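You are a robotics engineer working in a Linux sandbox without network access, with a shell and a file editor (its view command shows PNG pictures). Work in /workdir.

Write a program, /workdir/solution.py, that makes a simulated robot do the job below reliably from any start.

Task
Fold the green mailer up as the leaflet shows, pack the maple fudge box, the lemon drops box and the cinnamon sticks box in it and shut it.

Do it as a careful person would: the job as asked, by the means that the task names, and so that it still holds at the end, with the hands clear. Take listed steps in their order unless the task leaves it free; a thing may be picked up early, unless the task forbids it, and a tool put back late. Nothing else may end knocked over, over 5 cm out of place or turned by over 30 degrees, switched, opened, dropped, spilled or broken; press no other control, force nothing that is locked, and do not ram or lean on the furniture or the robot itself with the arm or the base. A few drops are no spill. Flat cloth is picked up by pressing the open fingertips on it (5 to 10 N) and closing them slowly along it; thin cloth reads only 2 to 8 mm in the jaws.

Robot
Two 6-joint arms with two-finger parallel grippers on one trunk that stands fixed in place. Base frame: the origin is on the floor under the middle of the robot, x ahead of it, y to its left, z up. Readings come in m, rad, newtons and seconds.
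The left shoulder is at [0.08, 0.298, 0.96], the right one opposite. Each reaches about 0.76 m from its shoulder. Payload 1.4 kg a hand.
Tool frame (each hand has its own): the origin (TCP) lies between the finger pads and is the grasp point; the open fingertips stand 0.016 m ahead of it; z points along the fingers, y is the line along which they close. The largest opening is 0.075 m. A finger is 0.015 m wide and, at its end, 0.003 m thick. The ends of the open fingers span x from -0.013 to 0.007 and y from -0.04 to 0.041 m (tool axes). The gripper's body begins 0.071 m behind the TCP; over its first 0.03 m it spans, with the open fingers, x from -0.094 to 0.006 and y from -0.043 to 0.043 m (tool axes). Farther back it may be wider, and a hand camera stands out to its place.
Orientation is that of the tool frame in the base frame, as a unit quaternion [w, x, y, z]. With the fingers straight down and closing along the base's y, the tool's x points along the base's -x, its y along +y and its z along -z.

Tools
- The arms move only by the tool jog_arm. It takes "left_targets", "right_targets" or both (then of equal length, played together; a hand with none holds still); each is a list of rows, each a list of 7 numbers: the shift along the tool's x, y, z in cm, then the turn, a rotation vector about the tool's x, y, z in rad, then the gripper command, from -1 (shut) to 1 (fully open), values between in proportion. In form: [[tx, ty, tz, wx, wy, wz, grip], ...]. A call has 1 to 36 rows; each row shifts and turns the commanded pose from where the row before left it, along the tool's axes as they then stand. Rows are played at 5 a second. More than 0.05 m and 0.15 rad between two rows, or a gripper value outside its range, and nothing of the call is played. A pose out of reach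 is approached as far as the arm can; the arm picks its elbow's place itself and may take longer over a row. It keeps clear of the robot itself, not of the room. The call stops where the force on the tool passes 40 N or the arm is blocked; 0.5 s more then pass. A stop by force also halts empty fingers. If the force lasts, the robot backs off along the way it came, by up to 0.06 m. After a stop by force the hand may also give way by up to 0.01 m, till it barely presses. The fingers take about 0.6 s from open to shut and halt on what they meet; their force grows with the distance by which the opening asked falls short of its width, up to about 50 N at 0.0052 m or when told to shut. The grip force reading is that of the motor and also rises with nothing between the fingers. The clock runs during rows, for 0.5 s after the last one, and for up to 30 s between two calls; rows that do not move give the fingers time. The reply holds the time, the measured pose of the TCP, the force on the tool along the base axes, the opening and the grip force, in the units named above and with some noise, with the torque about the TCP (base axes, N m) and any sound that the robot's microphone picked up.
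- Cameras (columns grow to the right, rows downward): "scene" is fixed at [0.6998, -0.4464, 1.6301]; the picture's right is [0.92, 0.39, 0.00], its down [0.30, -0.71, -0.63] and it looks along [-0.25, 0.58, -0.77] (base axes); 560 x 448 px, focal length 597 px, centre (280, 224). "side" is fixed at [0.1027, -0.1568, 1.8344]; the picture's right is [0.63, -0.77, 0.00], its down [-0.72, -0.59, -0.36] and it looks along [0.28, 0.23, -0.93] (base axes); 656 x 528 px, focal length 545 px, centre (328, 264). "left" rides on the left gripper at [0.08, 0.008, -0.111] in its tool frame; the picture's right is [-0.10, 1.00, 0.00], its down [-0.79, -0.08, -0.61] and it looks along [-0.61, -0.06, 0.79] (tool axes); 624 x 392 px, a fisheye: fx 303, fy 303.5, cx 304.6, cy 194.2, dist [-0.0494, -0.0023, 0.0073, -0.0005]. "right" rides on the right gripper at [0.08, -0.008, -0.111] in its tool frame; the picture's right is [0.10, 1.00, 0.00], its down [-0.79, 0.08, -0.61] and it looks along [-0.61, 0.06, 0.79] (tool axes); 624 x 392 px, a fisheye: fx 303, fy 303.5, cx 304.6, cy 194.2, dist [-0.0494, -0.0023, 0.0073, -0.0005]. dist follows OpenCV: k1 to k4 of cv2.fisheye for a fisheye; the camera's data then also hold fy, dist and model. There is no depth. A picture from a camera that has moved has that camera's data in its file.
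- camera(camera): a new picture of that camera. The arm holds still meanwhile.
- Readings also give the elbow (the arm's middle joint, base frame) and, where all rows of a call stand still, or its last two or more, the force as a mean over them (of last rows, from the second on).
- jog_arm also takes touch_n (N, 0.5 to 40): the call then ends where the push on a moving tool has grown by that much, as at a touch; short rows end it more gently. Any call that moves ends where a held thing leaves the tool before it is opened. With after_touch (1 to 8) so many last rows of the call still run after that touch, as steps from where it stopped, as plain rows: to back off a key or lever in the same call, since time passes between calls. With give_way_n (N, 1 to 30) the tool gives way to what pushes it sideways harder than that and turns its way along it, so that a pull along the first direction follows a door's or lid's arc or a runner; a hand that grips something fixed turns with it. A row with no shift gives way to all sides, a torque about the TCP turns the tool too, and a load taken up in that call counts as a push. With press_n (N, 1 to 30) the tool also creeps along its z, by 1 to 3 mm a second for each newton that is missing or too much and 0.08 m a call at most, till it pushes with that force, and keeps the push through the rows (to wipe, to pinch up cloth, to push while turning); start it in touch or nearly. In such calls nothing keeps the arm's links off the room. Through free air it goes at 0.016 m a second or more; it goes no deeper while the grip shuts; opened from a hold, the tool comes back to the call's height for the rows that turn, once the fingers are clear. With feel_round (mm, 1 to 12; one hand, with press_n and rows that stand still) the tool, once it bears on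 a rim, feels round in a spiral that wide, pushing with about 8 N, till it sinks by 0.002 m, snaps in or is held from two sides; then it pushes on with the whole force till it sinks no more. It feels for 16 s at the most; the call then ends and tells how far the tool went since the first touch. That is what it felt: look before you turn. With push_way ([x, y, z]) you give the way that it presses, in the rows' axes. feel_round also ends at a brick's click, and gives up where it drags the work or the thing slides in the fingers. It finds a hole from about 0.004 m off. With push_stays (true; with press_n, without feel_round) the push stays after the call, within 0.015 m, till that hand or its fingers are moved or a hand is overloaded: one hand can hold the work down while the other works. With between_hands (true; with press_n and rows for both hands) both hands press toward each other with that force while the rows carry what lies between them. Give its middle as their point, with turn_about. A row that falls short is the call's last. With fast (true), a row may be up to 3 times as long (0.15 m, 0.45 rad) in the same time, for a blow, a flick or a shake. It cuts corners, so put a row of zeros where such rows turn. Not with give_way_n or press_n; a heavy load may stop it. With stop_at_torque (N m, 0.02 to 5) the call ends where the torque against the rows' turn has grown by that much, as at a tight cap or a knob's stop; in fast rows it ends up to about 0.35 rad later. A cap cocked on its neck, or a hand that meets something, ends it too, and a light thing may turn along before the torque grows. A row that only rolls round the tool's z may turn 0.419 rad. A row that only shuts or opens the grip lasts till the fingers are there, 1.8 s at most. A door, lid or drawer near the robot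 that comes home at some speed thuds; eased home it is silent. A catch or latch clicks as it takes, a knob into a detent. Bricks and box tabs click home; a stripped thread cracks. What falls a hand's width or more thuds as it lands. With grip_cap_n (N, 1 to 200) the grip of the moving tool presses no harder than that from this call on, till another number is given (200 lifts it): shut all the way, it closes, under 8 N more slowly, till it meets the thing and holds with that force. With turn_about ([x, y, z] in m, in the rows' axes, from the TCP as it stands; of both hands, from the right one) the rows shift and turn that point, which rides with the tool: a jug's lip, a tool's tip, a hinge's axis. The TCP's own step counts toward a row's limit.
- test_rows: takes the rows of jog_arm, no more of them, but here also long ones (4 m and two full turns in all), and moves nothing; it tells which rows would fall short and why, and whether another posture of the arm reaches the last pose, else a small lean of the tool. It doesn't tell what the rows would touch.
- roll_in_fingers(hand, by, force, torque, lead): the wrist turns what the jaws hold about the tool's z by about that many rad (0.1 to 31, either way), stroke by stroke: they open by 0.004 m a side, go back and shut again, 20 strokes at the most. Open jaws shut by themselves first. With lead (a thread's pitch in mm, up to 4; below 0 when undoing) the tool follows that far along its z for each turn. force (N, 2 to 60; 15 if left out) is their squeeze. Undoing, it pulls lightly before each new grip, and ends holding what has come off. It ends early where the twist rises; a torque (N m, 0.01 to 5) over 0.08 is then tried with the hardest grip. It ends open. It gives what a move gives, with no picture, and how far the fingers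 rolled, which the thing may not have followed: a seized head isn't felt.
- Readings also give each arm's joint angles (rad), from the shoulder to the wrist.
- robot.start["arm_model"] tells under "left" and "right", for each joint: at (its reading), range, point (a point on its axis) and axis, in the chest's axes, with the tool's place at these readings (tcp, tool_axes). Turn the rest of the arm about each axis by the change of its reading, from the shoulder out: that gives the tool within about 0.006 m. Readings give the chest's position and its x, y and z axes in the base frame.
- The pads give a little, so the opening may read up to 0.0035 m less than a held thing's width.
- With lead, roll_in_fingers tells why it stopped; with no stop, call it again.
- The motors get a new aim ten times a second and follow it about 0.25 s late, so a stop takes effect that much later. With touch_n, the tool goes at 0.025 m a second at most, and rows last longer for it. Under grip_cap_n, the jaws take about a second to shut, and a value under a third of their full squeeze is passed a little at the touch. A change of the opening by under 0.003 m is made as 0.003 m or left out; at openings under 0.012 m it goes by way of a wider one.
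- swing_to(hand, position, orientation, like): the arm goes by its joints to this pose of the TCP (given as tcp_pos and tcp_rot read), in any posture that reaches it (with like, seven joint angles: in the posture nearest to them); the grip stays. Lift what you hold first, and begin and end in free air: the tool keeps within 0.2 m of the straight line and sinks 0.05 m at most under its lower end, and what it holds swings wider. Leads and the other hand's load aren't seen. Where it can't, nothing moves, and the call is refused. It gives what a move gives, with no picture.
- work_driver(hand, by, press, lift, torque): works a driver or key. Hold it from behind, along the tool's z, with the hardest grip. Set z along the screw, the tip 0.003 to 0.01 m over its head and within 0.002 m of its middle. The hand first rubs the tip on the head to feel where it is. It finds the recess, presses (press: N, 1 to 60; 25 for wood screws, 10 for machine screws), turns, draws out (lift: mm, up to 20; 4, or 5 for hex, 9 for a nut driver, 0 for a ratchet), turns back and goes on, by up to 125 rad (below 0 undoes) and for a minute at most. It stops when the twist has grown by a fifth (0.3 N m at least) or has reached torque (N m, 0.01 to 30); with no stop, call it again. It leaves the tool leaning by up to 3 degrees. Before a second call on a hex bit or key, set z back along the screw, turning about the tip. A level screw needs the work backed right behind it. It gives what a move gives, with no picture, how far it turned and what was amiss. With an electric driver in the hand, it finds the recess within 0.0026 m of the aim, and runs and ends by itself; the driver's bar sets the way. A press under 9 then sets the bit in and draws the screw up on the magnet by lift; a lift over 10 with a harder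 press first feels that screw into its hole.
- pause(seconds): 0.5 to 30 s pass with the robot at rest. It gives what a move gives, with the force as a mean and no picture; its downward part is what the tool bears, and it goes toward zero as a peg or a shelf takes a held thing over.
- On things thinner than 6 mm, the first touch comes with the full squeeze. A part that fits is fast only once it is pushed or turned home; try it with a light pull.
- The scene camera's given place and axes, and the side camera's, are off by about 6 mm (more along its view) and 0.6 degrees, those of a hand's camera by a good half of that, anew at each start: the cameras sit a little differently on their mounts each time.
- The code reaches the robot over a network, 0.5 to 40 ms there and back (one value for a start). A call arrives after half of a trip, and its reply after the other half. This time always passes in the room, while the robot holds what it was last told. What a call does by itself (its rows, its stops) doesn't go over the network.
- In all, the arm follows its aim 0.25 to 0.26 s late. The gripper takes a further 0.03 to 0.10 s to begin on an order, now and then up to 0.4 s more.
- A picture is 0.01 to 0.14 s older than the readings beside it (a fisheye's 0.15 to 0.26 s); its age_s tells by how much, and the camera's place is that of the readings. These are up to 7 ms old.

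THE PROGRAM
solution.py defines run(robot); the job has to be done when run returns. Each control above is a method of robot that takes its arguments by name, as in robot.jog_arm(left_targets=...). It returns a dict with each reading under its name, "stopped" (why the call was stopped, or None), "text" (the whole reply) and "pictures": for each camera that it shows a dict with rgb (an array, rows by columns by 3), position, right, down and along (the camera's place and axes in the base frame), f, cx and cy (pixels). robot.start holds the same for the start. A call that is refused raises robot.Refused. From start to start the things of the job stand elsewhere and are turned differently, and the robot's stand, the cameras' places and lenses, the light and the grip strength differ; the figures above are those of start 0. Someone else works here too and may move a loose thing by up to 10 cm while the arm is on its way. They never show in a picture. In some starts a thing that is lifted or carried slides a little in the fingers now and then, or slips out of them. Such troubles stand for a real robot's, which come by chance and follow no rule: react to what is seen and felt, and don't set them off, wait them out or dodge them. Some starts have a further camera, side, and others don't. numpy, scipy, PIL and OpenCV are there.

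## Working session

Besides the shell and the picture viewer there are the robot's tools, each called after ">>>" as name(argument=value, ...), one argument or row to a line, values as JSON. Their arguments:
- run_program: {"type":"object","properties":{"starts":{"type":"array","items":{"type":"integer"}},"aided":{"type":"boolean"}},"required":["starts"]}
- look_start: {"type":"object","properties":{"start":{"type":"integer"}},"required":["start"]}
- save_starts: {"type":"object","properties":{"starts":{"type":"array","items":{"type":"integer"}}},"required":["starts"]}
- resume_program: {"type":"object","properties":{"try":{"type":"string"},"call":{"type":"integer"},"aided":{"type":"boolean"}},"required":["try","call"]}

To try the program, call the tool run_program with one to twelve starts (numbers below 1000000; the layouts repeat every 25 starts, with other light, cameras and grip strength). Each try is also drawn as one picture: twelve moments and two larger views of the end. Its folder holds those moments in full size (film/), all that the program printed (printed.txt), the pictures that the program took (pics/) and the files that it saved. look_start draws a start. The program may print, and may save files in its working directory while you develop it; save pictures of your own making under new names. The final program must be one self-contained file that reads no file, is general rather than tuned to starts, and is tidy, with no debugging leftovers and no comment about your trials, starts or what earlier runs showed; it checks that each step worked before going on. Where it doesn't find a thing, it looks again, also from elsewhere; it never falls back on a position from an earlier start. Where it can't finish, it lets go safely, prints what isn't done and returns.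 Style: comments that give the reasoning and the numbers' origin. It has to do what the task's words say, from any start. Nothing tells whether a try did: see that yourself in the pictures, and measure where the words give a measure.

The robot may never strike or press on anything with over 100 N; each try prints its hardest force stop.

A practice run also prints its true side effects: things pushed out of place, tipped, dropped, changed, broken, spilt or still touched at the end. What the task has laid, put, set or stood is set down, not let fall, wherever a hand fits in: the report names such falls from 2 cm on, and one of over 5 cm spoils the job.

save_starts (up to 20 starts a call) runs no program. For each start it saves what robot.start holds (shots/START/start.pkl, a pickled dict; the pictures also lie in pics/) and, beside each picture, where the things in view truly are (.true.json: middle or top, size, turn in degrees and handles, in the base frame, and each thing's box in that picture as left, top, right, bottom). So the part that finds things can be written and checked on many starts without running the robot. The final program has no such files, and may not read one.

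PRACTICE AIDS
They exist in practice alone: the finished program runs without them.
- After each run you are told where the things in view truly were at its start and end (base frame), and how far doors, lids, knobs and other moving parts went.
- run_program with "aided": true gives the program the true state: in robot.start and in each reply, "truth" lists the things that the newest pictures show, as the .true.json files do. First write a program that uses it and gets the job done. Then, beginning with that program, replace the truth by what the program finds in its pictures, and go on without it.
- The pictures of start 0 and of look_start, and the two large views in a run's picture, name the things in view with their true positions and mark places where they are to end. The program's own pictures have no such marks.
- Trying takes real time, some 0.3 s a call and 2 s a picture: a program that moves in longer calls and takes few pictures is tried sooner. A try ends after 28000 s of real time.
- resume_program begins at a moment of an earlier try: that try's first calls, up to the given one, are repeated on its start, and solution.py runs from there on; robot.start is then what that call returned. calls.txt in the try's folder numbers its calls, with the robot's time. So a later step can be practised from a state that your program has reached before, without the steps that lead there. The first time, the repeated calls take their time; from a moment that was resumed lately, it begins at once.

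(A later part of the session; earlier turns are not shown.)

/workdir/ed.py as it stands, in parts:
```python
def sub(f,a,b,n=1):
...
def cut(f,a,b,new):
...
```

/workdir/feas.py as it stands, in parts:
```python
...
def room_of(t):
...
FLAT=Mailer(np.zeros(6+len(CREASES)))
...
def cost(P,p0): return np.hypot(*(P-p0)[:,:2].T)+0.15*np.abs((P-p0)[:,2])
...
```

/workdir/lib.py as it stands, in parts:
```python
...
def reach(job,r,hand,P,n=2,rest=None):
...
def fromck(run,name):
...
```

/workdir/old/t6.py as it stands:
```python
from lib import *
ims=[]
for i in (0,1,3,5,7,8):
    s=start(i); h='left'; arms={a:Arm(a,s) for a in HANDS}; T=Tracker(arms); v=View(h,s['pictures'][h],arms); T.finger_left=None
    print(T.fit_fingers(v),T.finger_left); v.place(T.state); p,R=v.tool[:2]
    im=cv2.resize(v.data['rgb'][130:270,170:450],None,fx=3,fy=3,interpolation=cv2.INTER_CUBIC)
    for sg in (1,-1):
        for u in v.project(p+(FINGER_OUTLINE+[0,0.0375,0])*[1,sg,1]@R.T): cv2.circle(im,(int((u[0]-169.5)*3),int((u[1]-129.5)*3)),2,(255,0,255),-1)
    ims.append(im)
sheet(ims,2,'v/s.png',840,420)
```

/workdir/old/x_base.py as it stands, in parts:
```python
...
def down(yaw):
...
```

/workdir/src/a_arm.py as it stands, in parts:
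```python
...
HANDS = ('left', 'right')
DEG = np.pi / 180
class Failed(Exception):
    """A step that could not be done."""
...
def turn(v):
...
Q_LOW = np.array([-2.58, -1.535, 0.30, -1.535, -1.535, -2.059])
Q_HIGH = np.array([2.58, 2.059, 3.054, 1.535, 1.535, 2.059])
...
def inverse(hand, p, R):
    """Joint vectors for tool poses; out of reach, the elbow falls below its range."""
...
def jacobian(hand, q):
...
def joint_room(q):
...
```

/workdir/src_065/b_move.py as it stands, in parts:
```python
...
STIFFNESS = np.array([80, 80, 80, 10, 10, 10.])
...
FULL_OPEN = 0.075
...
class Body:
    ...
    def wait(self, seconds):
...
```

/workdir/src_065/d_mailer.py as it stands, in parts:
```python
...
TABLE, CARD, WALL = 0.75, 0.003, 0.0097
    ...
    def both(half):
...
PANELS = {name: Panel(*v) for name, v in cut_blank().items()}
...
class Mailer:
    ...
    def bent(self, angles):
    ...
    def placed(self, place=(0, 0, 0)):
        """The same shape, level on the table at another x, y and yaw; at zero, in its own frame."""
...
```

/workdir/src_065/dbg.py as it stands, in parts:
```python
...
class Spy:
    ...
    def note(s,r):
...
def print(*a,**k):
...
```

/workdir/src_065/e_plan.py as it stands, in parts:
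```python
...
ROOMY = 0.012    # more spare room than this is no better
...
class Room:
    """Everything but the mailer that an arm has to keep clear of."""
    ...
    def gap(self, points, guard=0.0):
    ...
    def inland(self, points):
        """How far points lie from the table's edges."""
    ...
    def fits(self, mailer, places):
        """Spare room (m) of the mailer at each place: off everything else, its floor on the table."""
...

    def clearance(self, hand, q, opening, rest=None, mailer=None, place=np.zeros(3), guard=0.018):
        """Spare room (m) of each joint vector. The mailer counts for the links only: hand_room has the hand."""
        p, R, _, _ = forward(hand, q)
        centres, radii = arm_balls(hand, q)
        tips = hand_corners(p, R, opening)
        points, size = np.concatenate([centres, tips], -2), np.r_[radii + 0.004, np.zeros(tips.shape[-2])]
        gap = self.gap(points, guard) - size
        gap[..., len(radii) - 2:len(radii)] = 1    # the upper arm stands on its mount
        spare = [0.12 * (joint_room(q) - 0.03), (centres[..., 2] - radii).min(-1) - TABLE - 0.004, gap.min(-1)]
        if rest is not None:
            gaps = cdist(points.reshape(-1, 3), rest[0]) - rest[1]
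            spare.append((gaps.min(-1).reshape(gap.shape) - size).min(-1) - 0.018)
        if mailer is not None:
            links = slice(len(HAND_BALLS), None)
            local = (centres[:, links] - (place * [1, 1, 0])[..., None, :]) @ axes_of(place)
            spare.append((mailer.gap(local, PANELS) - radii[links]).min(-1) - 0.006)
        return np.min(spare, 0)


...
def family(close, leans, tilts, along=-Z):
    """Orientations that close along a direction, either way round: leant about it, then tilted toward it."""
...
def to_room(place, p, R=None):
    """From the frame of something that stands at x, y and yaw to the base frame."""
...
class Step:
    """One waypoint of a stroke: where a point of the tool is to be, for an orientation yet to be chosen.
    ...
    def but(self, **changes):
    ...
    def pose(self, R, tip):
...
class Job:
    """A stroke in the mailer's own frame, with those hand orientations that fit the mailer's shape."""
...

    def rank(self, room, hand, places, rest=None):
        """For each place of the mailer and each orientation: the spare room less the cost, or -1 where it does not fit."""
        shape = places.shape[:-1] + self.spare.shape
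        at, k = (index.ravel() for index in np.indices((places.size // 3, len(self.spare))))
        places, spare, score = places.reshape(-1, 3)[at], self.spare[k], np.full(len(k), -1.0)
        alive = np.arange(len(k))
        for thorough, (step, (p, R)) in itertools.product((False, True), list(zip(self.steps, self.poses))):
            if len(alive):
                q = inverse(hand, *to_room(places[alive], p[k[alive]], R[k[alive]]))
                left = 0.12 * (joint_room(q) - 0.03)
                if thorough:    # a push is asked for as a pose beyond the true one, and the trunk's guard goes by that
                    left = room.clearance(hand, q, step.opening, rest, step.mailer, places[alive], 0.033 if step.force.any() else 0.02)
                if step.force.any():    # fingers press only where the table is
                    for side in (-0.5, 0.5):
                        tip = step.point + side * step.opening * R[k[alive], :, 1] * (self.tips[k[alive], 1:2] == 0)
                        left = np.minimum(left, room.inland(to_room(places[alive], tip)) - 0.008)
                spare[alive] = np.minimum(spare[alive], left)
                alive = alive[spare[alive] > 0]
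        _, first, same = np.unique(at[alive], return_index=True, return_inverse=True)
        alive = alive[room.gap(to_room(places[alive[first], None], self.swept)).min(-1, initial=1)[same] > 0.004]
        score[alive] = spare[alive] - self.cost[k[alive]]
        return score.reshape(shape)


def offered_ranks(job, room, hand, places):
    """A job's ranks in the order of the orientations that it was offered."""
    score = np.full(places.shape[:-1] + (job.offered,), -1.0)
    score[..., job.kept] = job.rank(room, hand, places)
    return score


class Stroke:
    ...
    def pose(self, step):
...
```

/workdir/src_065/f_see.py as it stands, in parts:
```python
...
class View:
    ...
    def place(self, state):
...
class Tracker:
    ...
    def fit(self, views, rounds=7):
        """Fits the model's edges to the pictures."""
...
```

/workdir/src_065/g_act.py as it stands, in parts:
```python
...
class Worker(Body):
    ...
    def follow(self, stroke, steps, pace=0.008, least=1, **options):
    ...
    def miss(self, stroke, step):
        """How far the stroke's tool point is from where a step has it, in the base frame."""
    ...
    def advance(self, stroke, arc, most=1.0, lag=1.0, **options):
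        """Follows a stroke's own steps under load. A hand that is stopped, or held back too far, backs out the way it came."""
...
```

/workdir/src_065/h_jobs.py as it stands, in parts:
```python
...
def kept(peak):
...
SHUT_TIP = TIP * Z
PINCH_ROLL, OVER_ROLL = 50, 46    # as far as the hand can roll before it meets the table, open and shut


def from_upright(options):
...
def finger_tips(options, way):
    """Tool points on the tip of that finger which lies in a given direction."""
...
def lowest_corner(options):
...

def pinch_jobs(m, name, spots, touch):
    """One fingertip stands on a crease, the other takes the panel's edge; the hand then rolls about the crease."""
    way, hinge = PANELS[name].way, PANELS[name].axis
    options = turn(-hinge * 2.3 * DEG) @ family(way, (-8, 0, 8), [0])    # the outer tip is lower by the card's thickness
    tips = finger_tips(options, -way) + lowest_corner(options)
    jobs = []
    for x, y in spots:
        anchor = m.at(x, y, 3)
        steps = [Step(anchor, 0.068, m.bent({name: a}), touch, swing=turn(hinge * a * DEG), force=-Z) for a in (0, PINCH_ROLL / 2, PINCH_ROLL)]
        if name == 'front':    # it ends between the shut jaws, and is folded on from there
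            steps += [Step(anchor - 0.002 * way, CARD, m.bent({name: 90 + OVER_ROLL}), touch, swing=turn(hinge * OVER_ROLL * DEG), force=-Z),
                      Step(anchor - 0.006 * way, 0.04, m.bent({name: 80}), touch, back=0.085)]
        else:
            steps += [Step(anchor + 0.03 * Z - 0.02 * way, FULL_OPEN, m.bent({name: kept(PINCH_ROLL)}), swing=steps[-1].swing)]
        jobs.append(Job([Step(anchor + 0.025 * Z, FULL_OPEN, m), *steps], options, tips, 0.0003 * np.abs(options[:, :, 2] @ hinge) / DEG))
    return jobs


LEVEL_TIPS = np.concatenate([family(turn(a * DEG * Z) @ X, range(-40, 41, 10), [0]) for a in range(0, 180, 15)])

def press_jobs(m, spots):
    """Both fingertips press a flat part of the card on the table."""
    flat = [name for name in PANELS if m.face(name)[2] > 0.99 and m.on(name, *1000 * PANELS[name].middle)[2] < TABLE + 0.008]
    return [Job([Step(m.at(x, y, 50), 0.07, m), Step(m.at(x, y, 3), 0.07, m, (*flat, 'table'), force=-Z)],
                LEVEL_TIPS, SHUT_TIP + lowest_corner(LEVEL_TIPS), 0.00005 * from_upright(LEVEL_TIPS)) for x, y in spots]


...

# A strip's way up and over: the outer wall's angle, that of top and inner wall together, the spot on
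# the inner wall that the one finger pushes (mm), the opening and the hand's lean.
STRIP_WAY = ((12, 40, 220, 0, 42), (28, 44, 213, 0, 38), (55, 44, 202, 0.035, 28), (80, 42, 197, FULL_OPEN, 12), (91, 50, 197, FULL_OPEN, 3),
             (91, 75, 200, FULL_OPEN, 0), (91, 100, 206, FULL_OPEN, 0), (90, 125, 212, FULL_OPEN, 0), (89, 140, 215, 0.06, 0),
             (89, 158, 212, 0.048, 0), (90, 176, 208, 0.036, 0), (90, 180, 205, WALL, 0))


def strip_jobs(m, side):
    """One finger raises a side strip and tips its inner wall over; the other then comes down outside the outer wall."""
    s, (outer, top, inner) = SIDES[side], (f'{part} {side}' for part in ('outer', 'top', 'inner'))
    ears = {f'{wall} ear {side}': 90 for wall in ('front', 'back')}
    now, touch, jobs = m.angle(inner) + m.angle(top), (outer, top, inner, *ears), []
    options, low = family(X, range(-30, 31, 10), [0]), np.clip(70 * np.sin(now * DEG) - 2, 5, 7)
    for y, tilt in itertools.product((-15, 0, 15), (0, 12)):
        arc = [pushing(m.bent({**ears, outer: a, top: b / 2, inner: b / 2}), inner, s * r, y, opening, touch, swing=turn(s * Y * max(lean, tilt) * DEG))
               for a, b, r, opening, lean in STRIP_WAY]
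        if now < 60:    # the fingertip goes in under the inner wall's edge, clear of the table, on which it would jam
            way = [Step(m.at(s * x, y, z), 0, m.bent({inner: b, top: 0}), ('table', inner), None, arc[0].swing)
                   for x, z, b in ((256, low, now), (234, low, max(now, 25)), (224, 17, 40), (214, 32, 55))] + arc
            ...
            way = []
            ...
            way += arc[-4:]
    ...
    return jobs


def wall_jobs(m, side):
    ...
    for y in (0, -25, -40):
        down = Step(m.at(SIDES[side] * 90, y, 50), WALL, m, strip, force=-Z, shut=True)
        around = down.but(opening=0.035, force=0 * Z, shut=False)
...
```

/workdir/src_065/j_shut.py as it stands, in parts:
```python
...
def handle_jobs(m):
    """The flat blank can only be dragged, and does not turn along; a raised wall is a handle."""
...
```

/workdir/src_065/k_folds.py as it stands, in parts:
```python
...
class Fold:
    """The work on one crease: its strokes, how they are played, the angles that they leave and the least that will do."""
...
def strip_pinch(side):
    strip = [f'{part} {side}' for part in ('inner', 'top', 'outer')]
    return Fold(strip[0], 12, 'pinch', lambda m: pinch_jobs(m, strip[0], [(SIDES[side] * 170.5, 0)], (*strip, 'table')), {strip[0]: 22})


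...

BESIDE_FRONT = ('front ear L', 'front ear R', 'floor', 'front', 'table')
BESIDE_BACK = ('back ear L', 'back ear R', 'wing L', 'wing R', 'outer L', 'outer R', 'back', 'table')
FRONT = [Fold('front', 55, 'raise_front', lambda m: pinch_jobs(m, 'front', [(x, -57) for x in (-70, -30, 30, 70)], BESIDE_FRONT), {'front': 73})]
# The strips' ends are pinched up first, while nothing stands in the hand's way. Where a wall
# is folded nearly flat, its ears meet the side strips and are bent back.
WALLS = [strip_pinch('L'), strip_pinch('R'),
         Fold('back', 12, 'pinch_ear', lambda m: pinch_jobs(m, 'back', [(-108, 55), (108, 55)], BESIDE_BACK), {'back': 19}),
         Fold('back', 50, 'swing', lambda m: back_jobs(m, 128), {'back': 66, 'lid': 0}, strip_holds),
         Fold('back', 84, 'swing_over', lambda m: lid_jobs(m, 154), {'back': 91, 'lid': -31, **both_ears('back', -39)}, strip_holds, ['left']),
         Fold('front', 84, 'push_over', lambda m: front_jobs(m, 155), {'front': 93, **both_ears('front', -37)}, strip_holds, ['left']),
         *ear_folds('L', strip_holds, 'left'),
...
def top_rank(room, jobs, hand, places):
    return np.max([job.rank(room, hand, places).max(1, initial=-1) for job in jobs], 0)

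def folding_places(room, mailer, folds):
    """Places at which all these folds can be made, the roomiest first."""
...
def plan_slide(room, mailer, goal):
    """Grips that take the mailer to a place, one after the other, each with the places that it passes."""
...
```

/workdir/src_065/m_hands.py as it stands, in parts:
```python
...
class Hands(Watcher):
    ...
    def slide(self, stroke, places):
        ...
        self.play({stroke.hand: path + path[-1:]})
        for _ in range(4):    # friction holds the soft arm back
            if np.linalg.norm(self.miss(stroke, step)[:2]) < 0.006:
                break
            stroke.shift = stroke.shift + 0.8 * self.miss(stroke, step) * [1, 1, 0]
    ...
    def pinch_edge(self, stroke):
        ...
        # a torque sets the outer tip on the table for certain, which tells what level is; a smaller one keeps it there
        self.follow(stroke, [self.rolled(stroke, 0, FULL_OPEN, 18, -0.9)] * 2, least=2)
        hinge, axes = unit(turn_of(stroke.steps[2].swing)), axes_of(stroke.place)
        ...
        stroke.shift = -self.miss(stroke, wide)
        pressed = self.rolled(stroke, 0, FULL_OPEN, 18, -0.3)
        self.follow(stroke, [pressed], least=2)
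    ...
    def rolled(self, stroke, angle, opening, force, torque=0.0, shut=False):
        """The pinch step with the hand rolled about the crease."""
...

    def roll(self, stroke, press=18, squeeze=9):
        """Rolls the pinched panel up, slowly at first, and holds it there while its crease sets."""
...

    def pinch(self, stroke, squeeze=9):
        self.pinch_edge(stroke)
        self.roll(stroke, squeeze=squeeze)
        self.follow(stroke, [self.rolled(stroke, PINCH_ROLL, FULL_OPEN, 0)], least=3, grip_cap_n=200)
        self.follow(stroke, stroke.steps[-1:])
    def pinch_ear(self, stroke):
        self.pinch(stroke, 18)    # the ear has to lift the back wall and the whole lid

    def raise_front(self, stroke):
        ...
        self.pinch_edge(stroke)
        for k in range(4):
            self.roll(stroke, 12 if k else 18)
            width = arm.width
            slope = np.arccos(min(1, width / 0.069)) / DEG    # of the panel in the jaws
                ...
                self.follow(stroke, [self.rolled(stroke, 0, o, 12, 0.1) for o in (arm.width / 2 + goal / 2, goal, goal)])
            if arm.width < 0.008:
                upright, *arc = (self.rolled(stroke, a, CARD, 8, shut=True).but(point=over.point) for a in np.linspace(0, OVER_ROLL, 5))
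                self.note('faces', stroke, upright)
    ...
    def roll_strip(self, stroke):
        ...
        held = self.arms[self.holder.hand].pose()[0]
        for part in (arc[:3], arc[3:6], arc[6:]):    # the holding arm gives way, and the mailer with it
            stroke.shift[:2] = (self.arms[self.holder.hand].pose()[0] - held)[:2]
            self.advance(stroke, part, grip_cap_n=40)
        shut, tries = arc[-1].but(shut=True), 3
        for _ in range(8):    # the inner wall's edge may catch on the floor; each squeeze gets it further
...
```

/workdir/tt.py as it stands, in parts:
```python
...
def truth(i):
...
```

```bash
cd /workdir; cat src/a_arm.py | sed -n 1,119p; cat src/c_shape.py; cat t6.py; cat src/j_shut.py
```

```text
import copy
import functools
import itertools
import time

import cv2
import numpy as np
from scipy.ndimage import gaussian_filter, map_coordinates
from scipy.spatial.distance import cdist
from scipy.spatial.transform import Rotation, Slerp

X, Y, Z = np.eye(3)
HANDS = ('left', 'right')
DEG = np.pi / 180


class Failed(Exception):
    """A step that could not be done."""


class Moved(Failed):
    """A thing is not where it was, so the step was not begun."""


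class NoPlace(Failed):
    """The arms cannot do a step, wherever the mailer is put."""


def turn(v):
    return cv2.Rodrigues(np.asarray(v, float))[0]


def turn_of(R):
    return Rotation.from_matrix(R).as_rotvec()


def unit(v):
    v = np.asarray(v, float)
    return v / np.linalg.norm(v, axis=-1, keepdims=True)


def dot(a, b):
    return (a * b).sum(-1)


def other(hand):
    return 'left' if hand == 'right' else 'right'


# ---------------------------------------------------------------- the arms
# Link lengths (m) and joint ranges (rad) are those of robot.start["arm_model"].
# Joints here: azimuth, shoulder, elbow, wrist pitch, wrist lean, roll.
BASE = {'left': np.array([0.06, 0.3, 0.96]), 'right': np.array([0.06, -0.3, 0.96])}
SHOULDER, UPPER, FORE, BEND, WRIST = 0.02, 0.264, 0.2522, 0.24, 0.074
TCP_OFF = np.array([0.044, 0, 0.1663])
Q_LOW = np.array([-2.58, -1.535, 0.30, -1.535, -1.535, -2.059])
Q_HIGH = np.array([2.58, 2.059, 3.054, 1.535, 1.535, 2.059])


def forward(hand, q):
    """TCP, tool axes, and each joint's place and axis, for any stack of joint vectors."""
    q = np.asarray(q, float)
    az, sh, el, pitch, lean, roll = (q[..., i, None] for i in range(6))
    out = np.cos(az) * X + np.sin(az) * Y
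    across = np.cos(az) * Y - np.sin(az) * X

    def link(a):
        return np.sin(a) * out + np.cos(a) * Z
    p0 = BASE[hand] + 0 * out
    p1 = p0 + SHOULDER * out
    p2 = p1 + UPPER * link(sh)
    p3 = p2 + FORE * link(sh + el - BEND)
    d, hinge = link(sh + el + pitch), link(sh + el + pitch - np.pi / 2)
    p4 = p3 + WRIST * d
    z = np.cos(lean) * d + np.sin(lean) * across
    x = np.sin(roll) * np.cross(z, hinge) - np.cos(roll) * hinge
    R = np.stack([x, np.cross(z, x), z], -1)
    return (p4 + R @ TCP_OFF, R, np.stack([p0, p1, p2, p3, p4, p4], -2),
            np.stack([Z + 0 * out, across, across, across, hinge, -z], -2))


def inverse(hand, p, R):
    """Joint vectors for tool poses; out of reach, the elbow falls below its range."""
    x, z = R[..., 0], R[..., 2]
    w = p - R @ TCP_OFF - BASE[hand]
    az = np.arctan2(w[..., 1], w[..., 0])
    out = np.stack([np.cos(az), np.sin(az), 0 * az], -1)
    lean = np.arcsin(np.clip(dot(z, np.cross(Z, out)), -1, 1))
    total = np.arctan2(dot(z, out), z[..., 2]) % (2 * np.pi)
    hinge = np.sin(total)[..., None] * Z - np.cos(total)[..., None] * out
    roll = np.arctan2(dot(x, np.cross(z, hinge)), -dot(x, hinge))
    r = dot(w, out) - WRIST * np.sin(total) - SHOULDER
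    h = w[..., 2] - WRIST * np.cos(total)
    bend = np.arccos(np.clip((r * r + h * h - UPPER ** 2 - FORE ** 2) / (2 * UPPER * FORE), -1, 1))
    sh = np.arctan2(r, h) - np.arctan2(FORE * np.sin(bend), UPPER + FORE * np.cos(bend))
    return np.stack([az, sh, bend + BEND, total - sh - bend - BEND, lean, roll], -1)


def jacobian(hand, q):
    p, _, at, axes = forward(hand, q)
    return np.vstack([np.cross(axes, p - at).T, axes.T])


def wrist_lever(hand, q):
    """The longest lever that an upright force at the fingertips has on a wrist joint."""
    p, R, at, axes = forward(hand, q)
    return np.abs(np.cross(axes, (p + 0.016 * R[..., 2])[..., None, :] - at)[..., 3:, 2]).max(-1)


def joint_room(q):
    return np.minimum(q - Q_LOW, Q_HIGH - q).min(-1)


def tool_axes(along, close):
    """Tool orientation with the fingers along one direction, closing nearest to another."""
    z = unit(along)
    y = unit(close - dot(z, close)[..., None] * z)
    return np.stack([np.cross(y, z), y, z], -1)


# ------------------------------------------------------- the robot's shape
# Measured on pictures that one hand took of the other (mm, tool axes). A finger is a
# fin: at each depth behind its tip it has a thickness and reaches that far to -x.
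TIP = 0.016
FIN = np.array([[0, 2.5, -5], [5, 4, -9], [10, 5, -13], [20, 8, -23], [30, 11, -33], [40, 14, -43],
                [50, 17.5, -54], [60, 21, -70], [70, 25, -94], [85, 25, -94]])
FINGER = np.array([[x, y, 16 - depth] for depth, thick, back in FIN
                   for x in np.linspace(6, back, 2 + int(depth // 18)) for y in (0, thick)]) / 1000
FINGER_EDGES = np.array([[x, y, 16 - depth] for depth in np.arange(0, 70, 2.5)
                         for x in (6, np.interp(depth, FIN[:, 0], FIN[:, 2]))
                         for y in (0, np.interp(depth, FIN[:, 0], FIN[:, 1]))]) / 1000
RAIL = np.array([[-96, -58, -71], [9, 58, -55]]) / 1000    # the plate and racks that the fingers run on
RAIL_POINTS = np.array([[x, y, z] for x in np.linspace(*RAIL[:, 0], 4) for y in np.linspace(*RAIL[:, 1], 5) for z in RAIL[:, 2]])
HAND_BALLS = np.array([[x, y, -84, 16] for x in (-8, -44, -80) for y in (-30, 0, 30)]
                      + [[-44, 0, z, 32] for z in (-115, -145, -175, -200)] + [[-78, 0, -118, 22]]
                      + [[15, 0, -100, 9], [35, 0, -103, 9], [55, 0, -105, 9], [84, 0, -114, 21]]) / 1000


def finger_points(p, R, opening):
    both = np.vstack([(FINGER + opening / 2 * Y) * [1, side, 1] for side in (1, -1)])
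    return p[..., None, :] + both @ np.swapaxes(R, -1, -2)


def hand_corners(p, R, opening):
    """Enough points of the fingers and their rail to keep them off large things."""
    half = np.array([[6, 2.5, 16], [-5, 2.5, 16], [6, 11, -14], [-33, 11, -14], [-62, 19, -39]]) / 1000 + opening / 2 * Y
    half = np.vstack([half, np.array([[x, 58, z] for x in (9, -43, -96) for z in (-55, -71)]) / 1000])
    return p[..., None, :] + np.vstack([half, half * [1, -1, 1]]) @ np.swapaxes(R, -1, -2)


def arm_balls(hand, q):
    """Balls that cover the hand's body, the wrist motors and the two long links."""
    p, R, at, axes = forward(hand, q)
    shoulder, elbow, wrist, roll = (at[..., i, :] for i in range(1, 5))
    across, hinge = axes[..., 3, :], axes[..., 4, :]
    balls = [(roll + 0.045 * hinge, 0.034), (roll + 0.072 * hinge, 0.036), (wrist + 0.05 * hinge, 0.036),
             (wrist + 0.012 * across, 0.038), (wrist - 0.012 * across, 0.038)]
    balls += [(elbow + k * (wrist - elbow), r) for k, r in ((0, 0.05), (0.2, 0.055), (0.4, 0.045), (0.6, 0.04), (0.8, 0.038))]
    balls += [(shoulder + k * (elbow - shoulder), 0.042) for k in (0.4, 0.7)]
    centres = np.concatenate([p[..., None, :] + HAND_BALLS[:, :3] @ np.swapaxes(R, -1, -2),
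                              np.stack([c for c, _ in balls], -2)], -2)
    return centres, np.r_[HAND_BALLS[:, 3], [r for _, r in balls]]


def box_gap(points, low, high, origin=0 * Z, axes=np.eye(3)):
    """Signed distance from points to a box."""
    d = np.abs(axes.T @ points.reshape(-1, 3).T - (origin @ axes + np.add(low, high) / 2)[:, None]) - np.subtract(high, low)[:, None] / 2
    inside = np.minimum(d.max(0), 0)
    np.maximum(d, 0, out=d)
    return (np.sqrt(np.einsum('ij,ij->j', d, d)) + inside).reshape(points.shape[:-1])
from feas import *
def pl(p): return f'({p[0]:.2f},{p[1]:.2f},{p[2]/DEG:.0f})'
def reloc(r,m,places):
    for k,p in enumerate(places):
        legs=plan_slide(r,m,p)
        if legs is not None: return m.placed(p),(pl(p)+(f'k{k}' if k else '')+''.join(l[0].hand[0].upper() for l in legs) if legs else '')
    return None,''
def room_for(r,m,folds):
    for n in sorted({len(folds),(len(folds)+1)//2,1})[::-1]:
        q,s=reloc(r,m,folding_places(r,m,folds[:n]))
        if q: return q,s+(f'n{n}' if n<len(folds) else '')+' '
    return m.placed([.35,.2,-1.5]),'FAIL '
for i in map(int,sys.argv[1:]):
    t=truth(i); r=room_of(t); m=FLAT.placed(r.cleared); out=[pl(m.place)]
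    boxes=[true_box(t,n) for n in BOXES]
    for name,folds in (('F',FRONT),('A',WALLS),('B',RIGHT_SIDE),('C',None),('D',LID)):
        t0=time.time()
        if folds:
            m,s=room_for(r,m,folds)
            for k,f in enumerate(folds):
                for _ in range(2):
                    sh=m.placed(); q,a,b=best_pair(r,f.jobs(sh),f.holds and f.holds(sh),m.place,f.hands)
                    if a or _: break
                    m,x=room_for(r,m,folds[k:]); s+=' '+x
                s+=(a.hand[0]+f'{q*1000:.0f}' if a else '?'); m=m.bent(f.result)
        else:
            q,s=reloc(r,m,packing_places(r,m,boxes)); m=q or m
            for lv,b in enumerate(boxes):
                x=Transfer(m,b,lv).plan(r,m); s+=(x[0].hand[0]+f'{x[0].score*1000:.0f}'+('' if x[2] else '*')) if x else '?'; r=r.without(b.name)
        out.append(f'{name} {s} {time.time()-t0:.0f}s')
    print(i,' | '.join(out),flush=True)


# ---------------------------------------------------------------- shutting
def tuck_jobs(m, peak, lean=-62):
    """The jaws take the tuck flap by its edge and fold it; the lid goes back meanwhile, which spares the wrist."""
    jobs, now = [], m.angle('lid')
    for across, first in itertools.product((-75, -60, -45, -30, 30, 45, 60, 75), (10, 35)):
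        x, y = np.sign(across) * min(1.5 * abs(across), 30 + abs(across) / 2, 62), np.interp(abs(across), [0, 60, 90], [287, 282, 272])

        def at(a, lid, opening=CARD):
            return gripping(m.bent({'tuck': a, 'lid': lid}), 'tuck', x, y, opening)
        start, end = at(first, now, 0.06).but(point=m.on('tuck', x, y), mailer=m), at(kept(peak), -kept(-lean), 0.06)
        arc = [at(a, np.interp(a, [first, peak], [now, lean])) for a in np.linspace(first, peak, 7)]
        steps = [start.but(back=0.045, touch=()), start, start.but(opening=CARD, shut=True), *arc,
                 at((peak + kept(peak)) / 2, (lean - kept(-lean)) / 2), end.but(opening=CARD, shut=True), end, end.but(back=0.045)]
        options = np.array([tool_axes(turn(-across * DEG * Z) @ -Y, way * Z) for way in (1, -1)])
        jobs.append(Job(steps, options, 0 * Z, 0.00005 * first))
    return jobs


def wing_jobs(m, side, peak):
    """The side of a finger ploughs a wing in by its edge, where the lever is longest; the hand turns along, and the lid gives way to and fro."""
    s, name, lid = SIDES[side], 'wing ' + side, m.angle('lid')
    options = np.array([hand_axes([-np.sin(inward * DEG), np.cos(inward * DEG), -np.tan(pitch * DEG)], Z, s) @ turn(roll * DEG * Z)
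                        for inward in (54, 62, 70) for pitch in (28, 38, 48) for roll in range(0, 360, 20)])
    options = options[(s * options[:, 0, 0] < 0.35) & (s * (turn(-s * 55 * DEG * Z) @ options)[:, 0, 0] < 0.2)]    # a finger's sloping back would catch on the edge

    def at(a, gives=None):
        turned, yields = (np.interp(a, (0, 20, 55, 85, 110, 160), values) for values in ((0, 0, 35, 55, 55, 55), (0, 14, 12, 3, -5, -12)))
        return pushing(m.bent({name: a, 'lid': lid + (yields if gives is None else gives)}), name, s * 144, 186, swing=turn(-s * turned * DEG * Z))
    now, rest = m.angle(name), kept(peak)
    arc = [at(a) for a in np.linspace(now, peak, 2 + int((peak - now) / 20))]
    start, end = at(now - 12).but(mailer=m, aside=s * 0.01 * X, touch=()), at(rest, -4).but(aside=s * 0.018 * X, touch=())
    steps = [start.but(back=0.03, aside=s * 0.025 * X), start, *arc, at((peak + rest) / 2, -8), at(rest, -4), end, end.but(back=0.045)]
    return [Job(steps, options, SHUT_TIP - 0.028 * Z, 0.003 * options[:, 2, 2] ** 2 + 0.002 * np.abs(options[:, 1, 2]))]


def front_wall_jobs(m):
    options, jobs = family(Z, range(-50, 51, 10), [0], Y), []
    for x in (-50, 50):
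        down = gripping(m, 'front', x, -114, force=-Z)
        around = down.but(opening=0.03, force=0 * Z, shut=False)
        jobs.append(Job([around.but(point=down.point + 0.055 * m.way('front'), touch=()), around, down], options, 0 * Z, 0.003 * np.abs(options[:, 0, 2])))
    return jobs


def side_wall_jobs(m):
    return [job for side in SIDES if m.angle('outer ' + side) > 80 for job in wall_jobs(m, side)]


def handle_jobs(m):
    """The flat blank can only be dragged, and does not turn along; a raised wall is a handle."""
    if m.angle('front') < 50:
        return press_jobs(m, [(0, 0), (-130, 0), (130, 0)])
    return side_wall_jobs(m) + front_wall_jobs(m)


def shut_jobs(m):
    """The front finger of the open hand draws the lid forward by the tuck and folds that in; the rear finger then presses the lid down."""
    options, lid, tuck = family(Y, range(-30, 31, 10), [0]), m.angle('lid'), m.angle('tuck')

    def tucking(lid, tuck, tilt, out):
        bent, swing = m.bent({'lid': lid, 'tuck': tuck}), turn(tilt * DEG * X)
        point = bent.on('tuck', 0, 237 + out, -1.5)
        across = (bent.on('lid', 0, 200, -1.5) - point) @ bent.face('lid') / (swing @ Y @ bent.face('lid'))
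        return Step(point, np.interp(lid, (5, 35), (FULL_OPEN, across)), bent, ('tuck', 'lid', 'front'), swing=swing)

    def pressing(lid, tuck, tilt, out):
        bent, swing = m.bent({'lid': lid, 'tuck': tuck}), turn(tilt * DEG * X)
        return Step(bent.on('lid', 0, 127.4 + out, -1.5) - FULL_OPEN * swing @ Y, FULL_OPEN, bent, ('lid',), swing=swing)
    arc = [tucking(a, *(np.interp(a, (lid, 5, 20, 35, 48, 58, 70), values) for values in (
        (tuck, 88, 98, 110, 114, 114, 112), (5, 8, 10, 12, 15, 18, 22), (42, 42, 42, 42, 42, 38, 30)))) for a in (lid, (lid + 5) / 2, 5, 20, 35, 48, 58, 70)]
    start = tucking(lid, tuck - 18, 5, 42).but(mailer=m, touch=())
    down = [pressing(70, 102, 22, 62), pressing(80, 95, 17, 66), pressing(90, 90, 12, 68)]
    steps = [start.but(back=0.04), start, *arc, *down, down[-1].but(back=0.06)]
    return [Job(steps, options, finger_tips(options, -Y) + lowest_corner(options), 0.00005 * from_upright(options))]
```

```bash
cd /workdir; python - <<'E'
from ed import *
sub('a_arm.py',"    return np.vstack([np.cross(axes, p - at).T, axes.T])","    return np.swapaxes(np.concatenate([np.cross(axes, p[..., None, :] - at), axes], -1), -1, -2)")
sub('e_plan.py','''    def clearance(self, hand, q, opening, rest=None, mailer=None, place=np.zeros(3), guard=0.018):
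        """Spare room (m) of each joint vector. The mailer counts for the links only: hand_room has the hand."""
''','''    def clearance(self, hand, q, opening, rest=None, mailer=None, place=np.zeros(3), guard=0.018, table=TABLE):
        """Spare room (m) of each joint vector. The mailer counts for the links only: hand_room has the hand."""
''')
sub('e_plan.py',"spare = [0.12 * (joint_room(q) - 0.03), (centres[..., 2] - radii).min(-1) - TABLE - 0.004, gap.min(-1)]","spare = [0.12 * (joint_room(q) - 0.03), (centres[..., 2] - radii).min(-1) - table - 0.004, gap.min(-1)]")
cut('e_plan.py',"    def rank(self, room","def offered_ranks",'''    def rank(self, room, hand, places, rest=None, care=0.0):
        """For each place of the mailer and each orientation: the spare room less the cost, or -1 where it does not fit.

        With care, the arm's room counts for more than that of the fingers, which is the same at all places."""
        shape = places.shape[:-1] + self.spare.shape
        at, k = (index.ravel() for index in np.indices((places.size // 3, len(self.spare))))
        places, spare, score = places.reshape(-1, 3)[at], np.full(len(k), ROOMY), np.full(len(k), -1.0)
        alive = np.arange(len(k))
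        for thorough, (step, (p, R)) in itertools.product((False, True), list(zip(self.steps, self.poses))):
            if len(alive):
                q = inverse(hand, *to_room(places[alive], p[k[alive]], R[k[alive]]))
                left = 0.12 * (joint_room(q) - 0.03)
                if thorough:
                    left = room.clearance(hand, q, step.opening, rest, step.mailer, places[alive], 0.02)
                if thorough and step.force.any():    # a push is asked for as a pose beyond the true one, and the trunk's guard goes by that
                    aim = np.clip(q + step.force[2] * jacobian(hand, q)[:, 2] / STIFFNESS, Q_LOW + 0.2, Q_HIGH - 0.2)
                    left = np.minimum(left, Room().clearance(hand, aim, step.opening, guard=0.02, table=0))
                if step.force.any():    # fingers press only where the table is
                    for side in (-0.5, 0.5):
                        tip = step.point + side * step.opening * R[k[alive], :, 1] * (self.tips[k[alive], 1:2] == 0)
                        left = np.minimum(left, room.inland(to_room(places[alive], tip)) - 0.008)
                spare[alive] = np.minimum(spare[alive], left)
                alive = alive[spare[alive] > 0]
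        _, first, same = np.unique(at[alive], return_index=True, return_inverse=True)
        alive = alive[room.gap(to_room(places[alive[first], None], self.swept)).min(-1, initial=1)[same] > 0.004]
        score[alive] = np.minimum(spare[alive], self.spare[k[alive]]) - self.cost[k[alive]] - care * (ROOMY - spare[alive])
        return score.reshape(shape)


''')
sub('k_folds.py',"job.rank(room, hand, places).max(1, initial=-1)","job.rank(room, hand, places, care=0.6).max(1, initial=-1)")
cut('h_jobs.py',"def pinch_jobs","LEVEL_TIPS =",'''def pinch_jobs(m, name, spots, touch, over=False):
    """One fingertip stands on a crease, the other takes the panel's edge; the hand then rolls about the crease."""
    way, hinge = PANELS[name].way, PANELS[name].axis
    options = turn(-hinge * 2.3 * DEG) @ family(way, (-8, 0, 8), [0])    # the outer tip is lower by the card's thickness
    tips = finger_tips(options, -way) + lowest_corner(options)
    jobs = []
    for x, y in spots:
        anchor = m.at(x, y, 3)
        steps = [Step(anchor, 0.068, m.bent({name: a}), touch, swing=turn(hinge * a * DEG), force=-force * Z)
                 for a, force in ((0, PINCH_PRESS), (PINCH_ROLL / 2, 11), (PINCH_ROLL, 10))]
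        if over:    # the panel ends between the shut jaws, and is folded on from there
            steps += [Step(anchor - 0.002 * way, CARD, m.bent({name: 90 + OVER_ROLL}), touch, swing=turn(hinge * OVER_ROLL * DEG), force=-8 * Z),
                      Step(anchor - 0.006 * way, 0.04, m.bent({name: 80}), touch, back=0.085)]
        else:
            steps += [Step(anchor + 0.03 * Z - 0.02 * way, FULL_OPEN, m.bent({name: kept(PINCH_ROLL)}), swing=steps[-1].swing)]
        jobs.append(Job([Step(anchor + 0.025 * Z, FULL_OPEN, m), *steps], options, tips, 0.0003 * np.abs(options[:, :, 2] @ hinge) / DEG))
    return jobs


''')
sub('h_jobs.py',"PINCH_ROLL, OVER_ROLL = 50, 46    # as far as the hand can roll before it meets the table, open and shut\n","PINCH_ROLL, OVER_ROLL = 50, 46    # as far as the hand can roll before it meets the table, open and shut\nPINCH_PRESS = 18    # N; the fingertip on the crease must not slide while the other one pulls with 9 N\n")
sub('h_jobs.py',"(*flat, 'table'), force=-Z)]","(*flat, 'table'), force=-18 * Z)]")
sub('h_jobs.py',"WALL, m, strip, force=-Z, shut=True)","WALL, m, strip, force=-6 * Z, shut=True)")
sub('j_shut.py',"x, -114, force=-Z)","x, -114, force=-6 * Z)")
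sub('m_hands.py',"self.rolled(stroke, 0, FULL_OPEN, 18, -0.9)","self.rolled(stroke, 0, FULL_OPEN, PINCH_PRESS, -0.9)")
sub('m_hands.py',"self.rolled(stroke, 0, FULL_OPEN, 18, -0.3)","self.rolled(stroke, 0, FULL_OPEN, PINCH_PRESS, -0.3)")
sub('k_folds.py',"SIDES[side] * 170.5","SIDES[side] * 171.5")
cut('k_folds.py',"BESIDE_FRONT =","# The strips' ends",'''BESIDE_FRONT = ('front ear L', 'front ear R', 'outer L', 'outer R', 'floor', 'front', 'table')
BESIDE_BACK = ('back ear L', 'back ear R', 'wing L', 'wing R', 'outer L', 'outer R', 'back', 'table')
# A wall is first raised by an ear: there, both fingertips find an edge.
FRONT = [Fold('front', 12, 'pinch_ear', lambda m: pinch_jobs(m, 'front', [(-108, -55), (108, -55)], BESIDE_FRONT), {'front': 20}),
         Fold('front', 55, 'raise_front', lambda m: pinch_jobs(m, 'front', [(x, -57.5) for x in (-70, -30, 30, 70)], BESIDE_FRONT, True), {'front': 73})]
''')
cut('h_jobs.py',"# A strip's way up","def strip_jobs",'''# A strip's way up and over: the outer wall's angle, that of top and inner wall together, the spot on
# the inner wall that the one finger pushes (mm), the opening and the hand's lean. The top's crease only
# gives before the inner wall's if the push comes close to both. A fingertip does not slide that way
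# under load, so the strip is raised once, let back to where it stays, and taken anew lower down.
STRIP_WAY = ((12, 40, 220, 0, 42), (28, 44, 215, 0, 38), (58, 44, 213, 0, 34), (88, 42, 212, 0, 30),
             (66, 32, 212, 0, 34), (44, 22, 210, 0, 42), (44, 22, 188, 0, 42), (62, 34, 188, 0.03, 32), (80, 38, 188, 0.06, 16),
             (91, 48, 188, FULL_OPEN, 5), (91, 75, 192, FULL_OPEN, 0), (91, 100, 201, FULL_OPEN, 0), (90, 125, 210, FULL_OPEN, 0),
             (89, 140, 215, 0.06, 0), (89, 158, 212, 0.048, 0), (90, 176, 208, 0.036, 0), (90, 180, 205, WALL, 0))


''')
sub('m_hands.py','''        for part in (arc[:3], arc[3:6], arc[6:]):    # the holding arm gives way, and the mailer with it
            stroke.shift[:2] = (self.arms[self.holder.hand].pose()[0] - held)[:2]
            self.advance(stroke, part, grip_cap_n=40)
''','''        for part, seconds in ((arc[:3], 0.5), (arc[3:7], 3), (arc[7:10], 0.5), (arc[10:], 0.5)):
            stroke.shift[:2] = (self.arms[self.holder.hand].pose()[0] - held)[:2]    # the holding arm gives way, and the mailer with it
            self.advance(stroke, part, grip_cap_n=40)
            self.wait(seconds)
''')
cut('m_hands.py',"    def roll(self","    def pinch(self",'''    def roll(self, stroke, press, squeeze, least):
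        """Rolls the pinched panel up, slowly at first, and holds it there while its crease sets."""
        arm = self.arms[stroke.hand]
        self.note('shut', stroke, self.rolled(stroke, 0, arm.width, 0))
        stroke.shift = -self.miss(stroke, self.rolled(stroke, 0, arm.width, 0))
        arc = [self.rolled(stroke, a, arm.width, np.interp(a, [8, 28], [press, 10]), 0.1, True)
               for a in np.r_[np.arange(2, 16, 2), np.linspace(16, PINCH_ROLL, 10)]]
        for part, cap in ((arc[:4], 9), (arc[4:8], squeeze), (arc[8:], squeeze), (arc[-1:] * 20, squeeze)):
            self.follow(stroke, part, grip_cap_n=cap)
            self.note('rolled', stroke, part[-1])
            if arm.width < least:
                stroke.shift = -self.miss(stroke, part[-1])
                opened = part[-1].but(force=0 * Z, torque=0 * Z, shut=False, opening=0.04)
                self.follow(stroke, [opened, opened.but(point=opened.point + 0.04 * Z)], 0.015, 3, grip_cap_n=200)
                raise Failed('the edge has slipped out of the pinch')

''')
sub('m_hands.py',"        self.roll(stroke, squeeze=squeeze)\n","        self.roll(stroke, PINCH_PRESS, squeeze, 0.045)\n")
sub('m_hands.py',"    # the ear has to lift the back wall and the whole lid","    # the ear has to lift its wall, and the back one the whole lid")
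sub('m_hands.py',"""        for k in range(4):
            self.roll(stroke, 12 if k else 18)
""","""        for _ in range(4):
            self.roll(stroke, 14, 9, CARD / 2)
""")
sub('m_hands.py',"            if arm.width < 0.008:\n                upright","            if arm.width < CARD / 2:\n                break\n            if arm.width < 0.008:\n                upright")
E
grep -n "arm would\|out of reach" runs/063_*/notes.txt | cut -c1-200 | head; cat > t29.py <<'E'
from off import *
w=fromck('63:34','F0'); m=w.mailer
for f in FRONT:
  for h in HANDS:
    for j in f.jobs(m.placed()): print(f.act,h,(j.rank(w.room,h,m.place)*1000).round(0))
E
python t29.py; head -30 runs/063_start34/notes.txt | cut -c1-200
```

```text
runs/063_start34/notes.txt:34:left hand   row 1 (row 1: the arm would meet the robot's body; short by 0.012 m and 0.052 rad)
runs/063_start34/notes.txt:35:left hand   row 4 (row 4: the arm would meet the robot's body; short by 0.005 m and 0.017 rad)
runs/063_start34/notes.txt:37:left hand   row 2 (row 2: the arm would meet the robot's body; short by 0.012 m and 0.052 rad)
runs/063_start34/notes.txt:48:left hand   row 1 (row 1: the arm would meet the robot's body; short by 0.015 m and 0.07 rad)
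runs/063_start34/notes.txt:49:left hand   row 4 (row 4: the arm would meet the robot's body; short by 0.005 m and 0.017 rad)
runs/063_start34/notes.txt:51:left hand   row 2 (row 2: the arm would meet the robot's body; short by 0.011 m and 0.052 rad)
pinch_ear left [-1000 -1000 -1000 -1000 -1000 -1000]
pinch_ear left [-1000 -1000 -1000 -1000 -1000 -1000]
pinch_ear right [-1000 -1000 -1000 -1000 -1000 -1000]
pinch_ear right [-1000 -1000 -1000 -1000 -1000 -1000]
raise_front left [-1000 -1000 -1000 -1000]
raise_front left [-1000 -1000 -1000 -1000]
raise_front left [-1000 -1000 -1000 -1000]
raise_front left [-1000 -1000 -1000 -1000]
raise_front right [-1000 -1000 -1000 -1000]
raise_front right [-1000 -1000 -1000 -1000]
raise_front right [-1000 -1000 -1000 -1000]
raise_front right [-1000 -1000 -1000 -1000]
CKPT survey call 0 clock 0.0 wall 0
survey 4.18 [np.float64(0.9), np.float64(1.68), np.float64(3.01)]
CKPT calib call 17 clock 31.7 wall 28
   look 20 left 1  [2 -2 -3] [-3 2 0] 
   look 23 left 1  [-2 -1 -1] [-3 2 0] 
   look 26 left 1  [2 -1 -1] [-3 3 0] 
fingers left True
   look 30 right 1  [0 -1 -10] [2 6 1] 
   look 33 right 1  [1 0 -3] [1 6 1] 
   look 36 right 1  [-1 0 0] [2 6 1] 
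fingers right True
CKPT F call 37 clock 71.4 wall 65
relocate [('left', 0.325, 0.133, -81)]
   look 40 left 1  [-1 0 0] [2 6 1] 
  44 hold: off [1 -2 0] w 69.8 F [2 0 13]  moved [6 -3 -1]
  47 slid: off [3 5 3] rot [2 -4 0] w 69.4 F [7 3 7]  moved [-58 14 -5]
   52 see0 588/603 [] [0 6 1]  | 
CKPT F0 call 52 clock 92.4 wall 91
relocate [('left', 0.336, 0.234, -85)]
   look 55 left 1  [-1 2 0] [0 6 1] 
  59 hold: off [-1 0 1] w 69.8 F [2 2 14]  moved [6 -1 -1]
  61 slid: off [3 5 3] rot [1 -4 1] w 69.4 F [6 4 8]  moved [-80 17 -7]
   66 see0 521/535 [] [-2 7 1]  | 
relocate [('left', 0.337, 0.264, -91)]
   look 69 left 1  [-2 2 0] [-2 7 1] 
  73 hold: off [0 0 0] w 69.8 F [1 1 12]  moved [7 2 -1]
  76 slid: off [-2 5 3] rot [2 -3 0] w 69.4 F [7 4 8]  moved [-40 8 -4]
   81 see0 479/497 [] [-3 8 1]  | 
--- front raise_front left 2
   look 84 left 1  [2 1 1] [-3 8 1] 
```

```bash
cd /workdir; (OMP_NUM_THREADS=1 python t6.py 4 9 11 2 > t6a.txt 2>&1 &) ; OMP_NUM_THREADS=1 python t6.py 13 15 19 0 > t6b.txt 2>&1; sleep 45; cat t6a.txt t6b.txt; cat feas.py | head -30
```

```text
4 (0.42,-0.14,-80) | F (0.35,0.10,-80)R l3l2 2s | A (0.35,-0.04,-104)L l10r11l9r10l8l11l-0l-4l11l8l7 9s | B (0.37,-0.04,-96)L r2r4r7 11s | C r4r6r6 36s | D (0.33,-0.04,-104)L r11l6r6r9 25s
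9 (0.32,0.04,-82) | F (0.35,0.25,-82)L l1l2 1s | A (0.33,0.19,-98)L l12l12l9r10l9l8l-0l-3l12l10l7 11s | B (0.35,0.19,-82)L r2r4r7 8s | C (0.35,0.11,-60)Lr4r6r6 54s | D  l11l7r4l9 48s
11 (0.43,-0.18,-81) | F (0.34,-0.29,-81)R r1r2 2s | A (0.34,-0.05,-105)R l10r12l9r10l7l11l-0l-4l11l8l7 10s | B (0.34,-0.05,-89)L r2r4r7 11s | C r4r6r6 30s | D  l11l7r6r8 17s
2 (0.24,0.21,-25) | F n1 l12 FAIL l2 2s | A n1 l12 (0.35,0.22,-94)Ln1 l12 (0.29,0.16,-62)k16Ln1 l9 FAIL ?l8l11 (0.33,0.12,-102)Ln3 l-0l-3l5l7 FAIL ? 100s | B (0.35,0.22,-86)L r2r4r3 3s | C (0.27,0.14,-86)Lr4r6l5 22s | D (0.31,0.12,-94)L r11l6r6l9 22s
13 (0.28,0.19,-17) | F (0.30,0.17,-17)L l12l2 1s | A FAIL l12l12 (0.33,0.20,-94)Ln1 l9r10l9l8 (0.33,0.08,-94)L l-0l-4l1l6l6 42s | B (0.33,0.18,-86)L r2r3r7 5s | C (0.25,0.10,-86)Lr4r6l4 32s | D (0.31,0.12,-94)L r11l6r6l9 31s
15 (0.32,0.21,-7) | F  l12l2 1s | A FAIL l12l12 (0.33,0.22,-94)L l9r10l9l8l-3l-3l11l10l3 35s | B (0.33,0.20,-78)L r2r4r7 5s | C (0.25,0.16,-78)Lr3l4l4 26s | D (0.31,0.16,-94)L r11l6r6l9 31s
19 (0.28,0.17,-41) | F (0.30,0.15,-41)L l12l2 1s | A FAIL l12l12 (0.33,0.22,-102)k3Ln1 l9r10l9l10 (0.35,0.14,-86)L l-0l-3l12l10l7 47s | B (0.33,0.18,-86)L r2r3r7 4s | C (0.25,0.10,-86)Lr4r6l4 28s | D (0.31,0.12,-94)L r11l6r6l9 25s
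0 (0.33,0.27,-36) | F  l12l2 1s | A (0.34,0.25,-92)L l12l12l9r10l9l11l-0l-3l11l10l7 9s | B (0.32,0.23,-76)L r2r4r3 3s | C (0.32,0.27,-76)Ll5*l2l4 23s | D (0.30,0.21,-92)L r11l6r6l9 33s
from lib import *
import sys,time
LEAF=pickle.load(open('leaf.pkl','rb'))
def room_of(t):
    l=t['lemon drops box']; o=np.array([*l['centre'][:2],TABLE]); R=turn(l['yaw']*DEG*Z); r=Room()
    r.blocks['board']=(o,R,np.array([-.078,-.133,0]),np.array([.078,.133,.016]))
    for n in BOXES: r.blocks[n]=true_box(t,n).block()
    c=t["green mailer"]; r.cleared=np.array([*c["centre"][:2],c["yaw"]*DEG])
    r.blocks['leaflet']=leaflet_block(min(LEAF.items(),key=lambda kv:np.abs(np.array(truth(kv[0])['green mailer']['centre'])-c['centre']).sum())[1])
    r.edges=[(o+R@[0,-.19,0],R@Y),(o+R@[-.85,0,0],R@X),(o+R@[.2,0,0],-R@X)]; return r
FLAT=Mailer(np.zeros(6+len(CREASES)))
def grid(i,m=FLAT):
    t=truth(i); r=room_of(t); c=t['green mailer']; p0=np.array([*c['centre'][:2],c['yaw']*DEG])
    P=np.array([p0+[x,y,a*DEG] for x in np.arange(-.18,.19,.03) for y in np.arange(-.18,.19,.03) for a in range(-75,76,15)])
    return r,p0,P[(r.fits(m,P)>0)|(np.abs(P-p0).sum(1)<1e-6)]
def cost(P,p0): return np.hypot(*(P-p0)[:,:2].T)+0.15*np.abs((P-p0)[:,2])
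def sc(r,jobs,P,hands=HANDS): return np.max([j.rank(r,h,P).max(1,initial=-1) for j in jobs for h in hands],0)
TRAYM=FLAT.bent({'front':89,'back':89,'lid':-38,**{f'{p} {s}':a for p,a in(('front ear',89.5),('back ear',89.5),('outer',90),('top',79),('inner',101)) for s in 'LR'}})
```

```bash
cd /workdir; cat > t30.py <<'E'
from feas import *
for i,P in ((13,[.30,.17,-17]),(15,[.32,.21,-7]),(19,[.30,.15,-41]),(2,[.24,.21,-25])):
    t=truth(i); r=room_of(t); m=FLAT.placed(np.r_[r.cleared[:2]+np.round((np.array(P[:2])-r.cleared[:2])/(.02/3))*.02/3*(i in(13,19)),r.cleared[2]]).bent({'front':73})
    print(i,m.place.round(3),'fits',r.fits(m,m.place[None]).round(3),[(h,(j.rank(r,h,m.place)*1000).max().round()) for j in handle_jobs(m.placed()) for h in HANDS])
    t0=time.time(); L=list(itertools.islice(folding_places(r,m,WALLS),3)); print([(p*[1,1,1/DEG]).round(2) for p in L],round(time.time()-t0))
    print([plan_slide(r,m,p) is not None for p in L])
    for j in handle_jobs(m.placed()): reach(j,r,'left',m.place,1)
E
OMP_NUM_THREADS=1 python t30.py
```

```text
13 [0.3 0.17 -0.297] fits [0] [('left', np.float64(11.0)), ('right', np.float64(11.0)), ('left', np.float64(11.0)), ('right', np.float64(12.0))]
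[] 4
[]
left z [-0.17 0.98 0] x [-0.98 -0.17 0] [40 36 36] q [-0.84 0.57 1.91 0.97 0.16 0.59]
left z [0.17 0.98 0] x [-0.98 0.17 0] [67 45 45] q [-0.79 0.58 1.81 0.74 0.34 0.46]
15 [0.323 0.206 -0.122] fits [0.018] [('left', np.float64(12.0)), ('right', np.float64(11.0)), ('left', np.float64(11.0)), ('right', np.float64(11.0))]
[] 4
[]
left z [-0.17 0.98 0] x [-0.98 -0.17 0] [38 49 49] q [-0.71 0.52 1.75 1.19 0.14 0.64]
left z [0.17 0.98 0] x [-0.98 0.17 0] [65 78 78] q [-0.66 0.54 1.63 0.97 0.34 0.51]
19 [0.303 0.153 -0.716] fits [-0.007] [('left', np.float64(4.0)), ('right', np.float64(4.0)), ('left', np.float64(9.0)), ('right', np.float64(10.0))]
[] 4
[]
left z [-0.34 0.94 0] x [-0.94 -0.34 0] [24 12 12] q [-0.91 0.62 1.9 1.02 0.2 0.29]
left z [0 1 0] x [-1 0 0] [58 45 45] q [-0.91 0.62 1.76 0.82 0.29 0.2]
2 [0.242 0.212 -0.436] fits [-0.017] [('left', np.float64(-1000.0)), ('right', np.float64(-1000.0)), ('left', np.float64(7.0)), ('right', np.float64(10.0))]
[] 4
[]
left z [-0.34 0.94 0] x [-0.94 -0.34 0] [-23 -21 -21] q [-0.93 0.35 2.08 1.16 0.08 0.56]
left z [-0.17 0.98 0] x [-0.98 -0.17 0] [42 42 42] q [-0.84 0.5 1.77 1.15 0.2 0.46]
```

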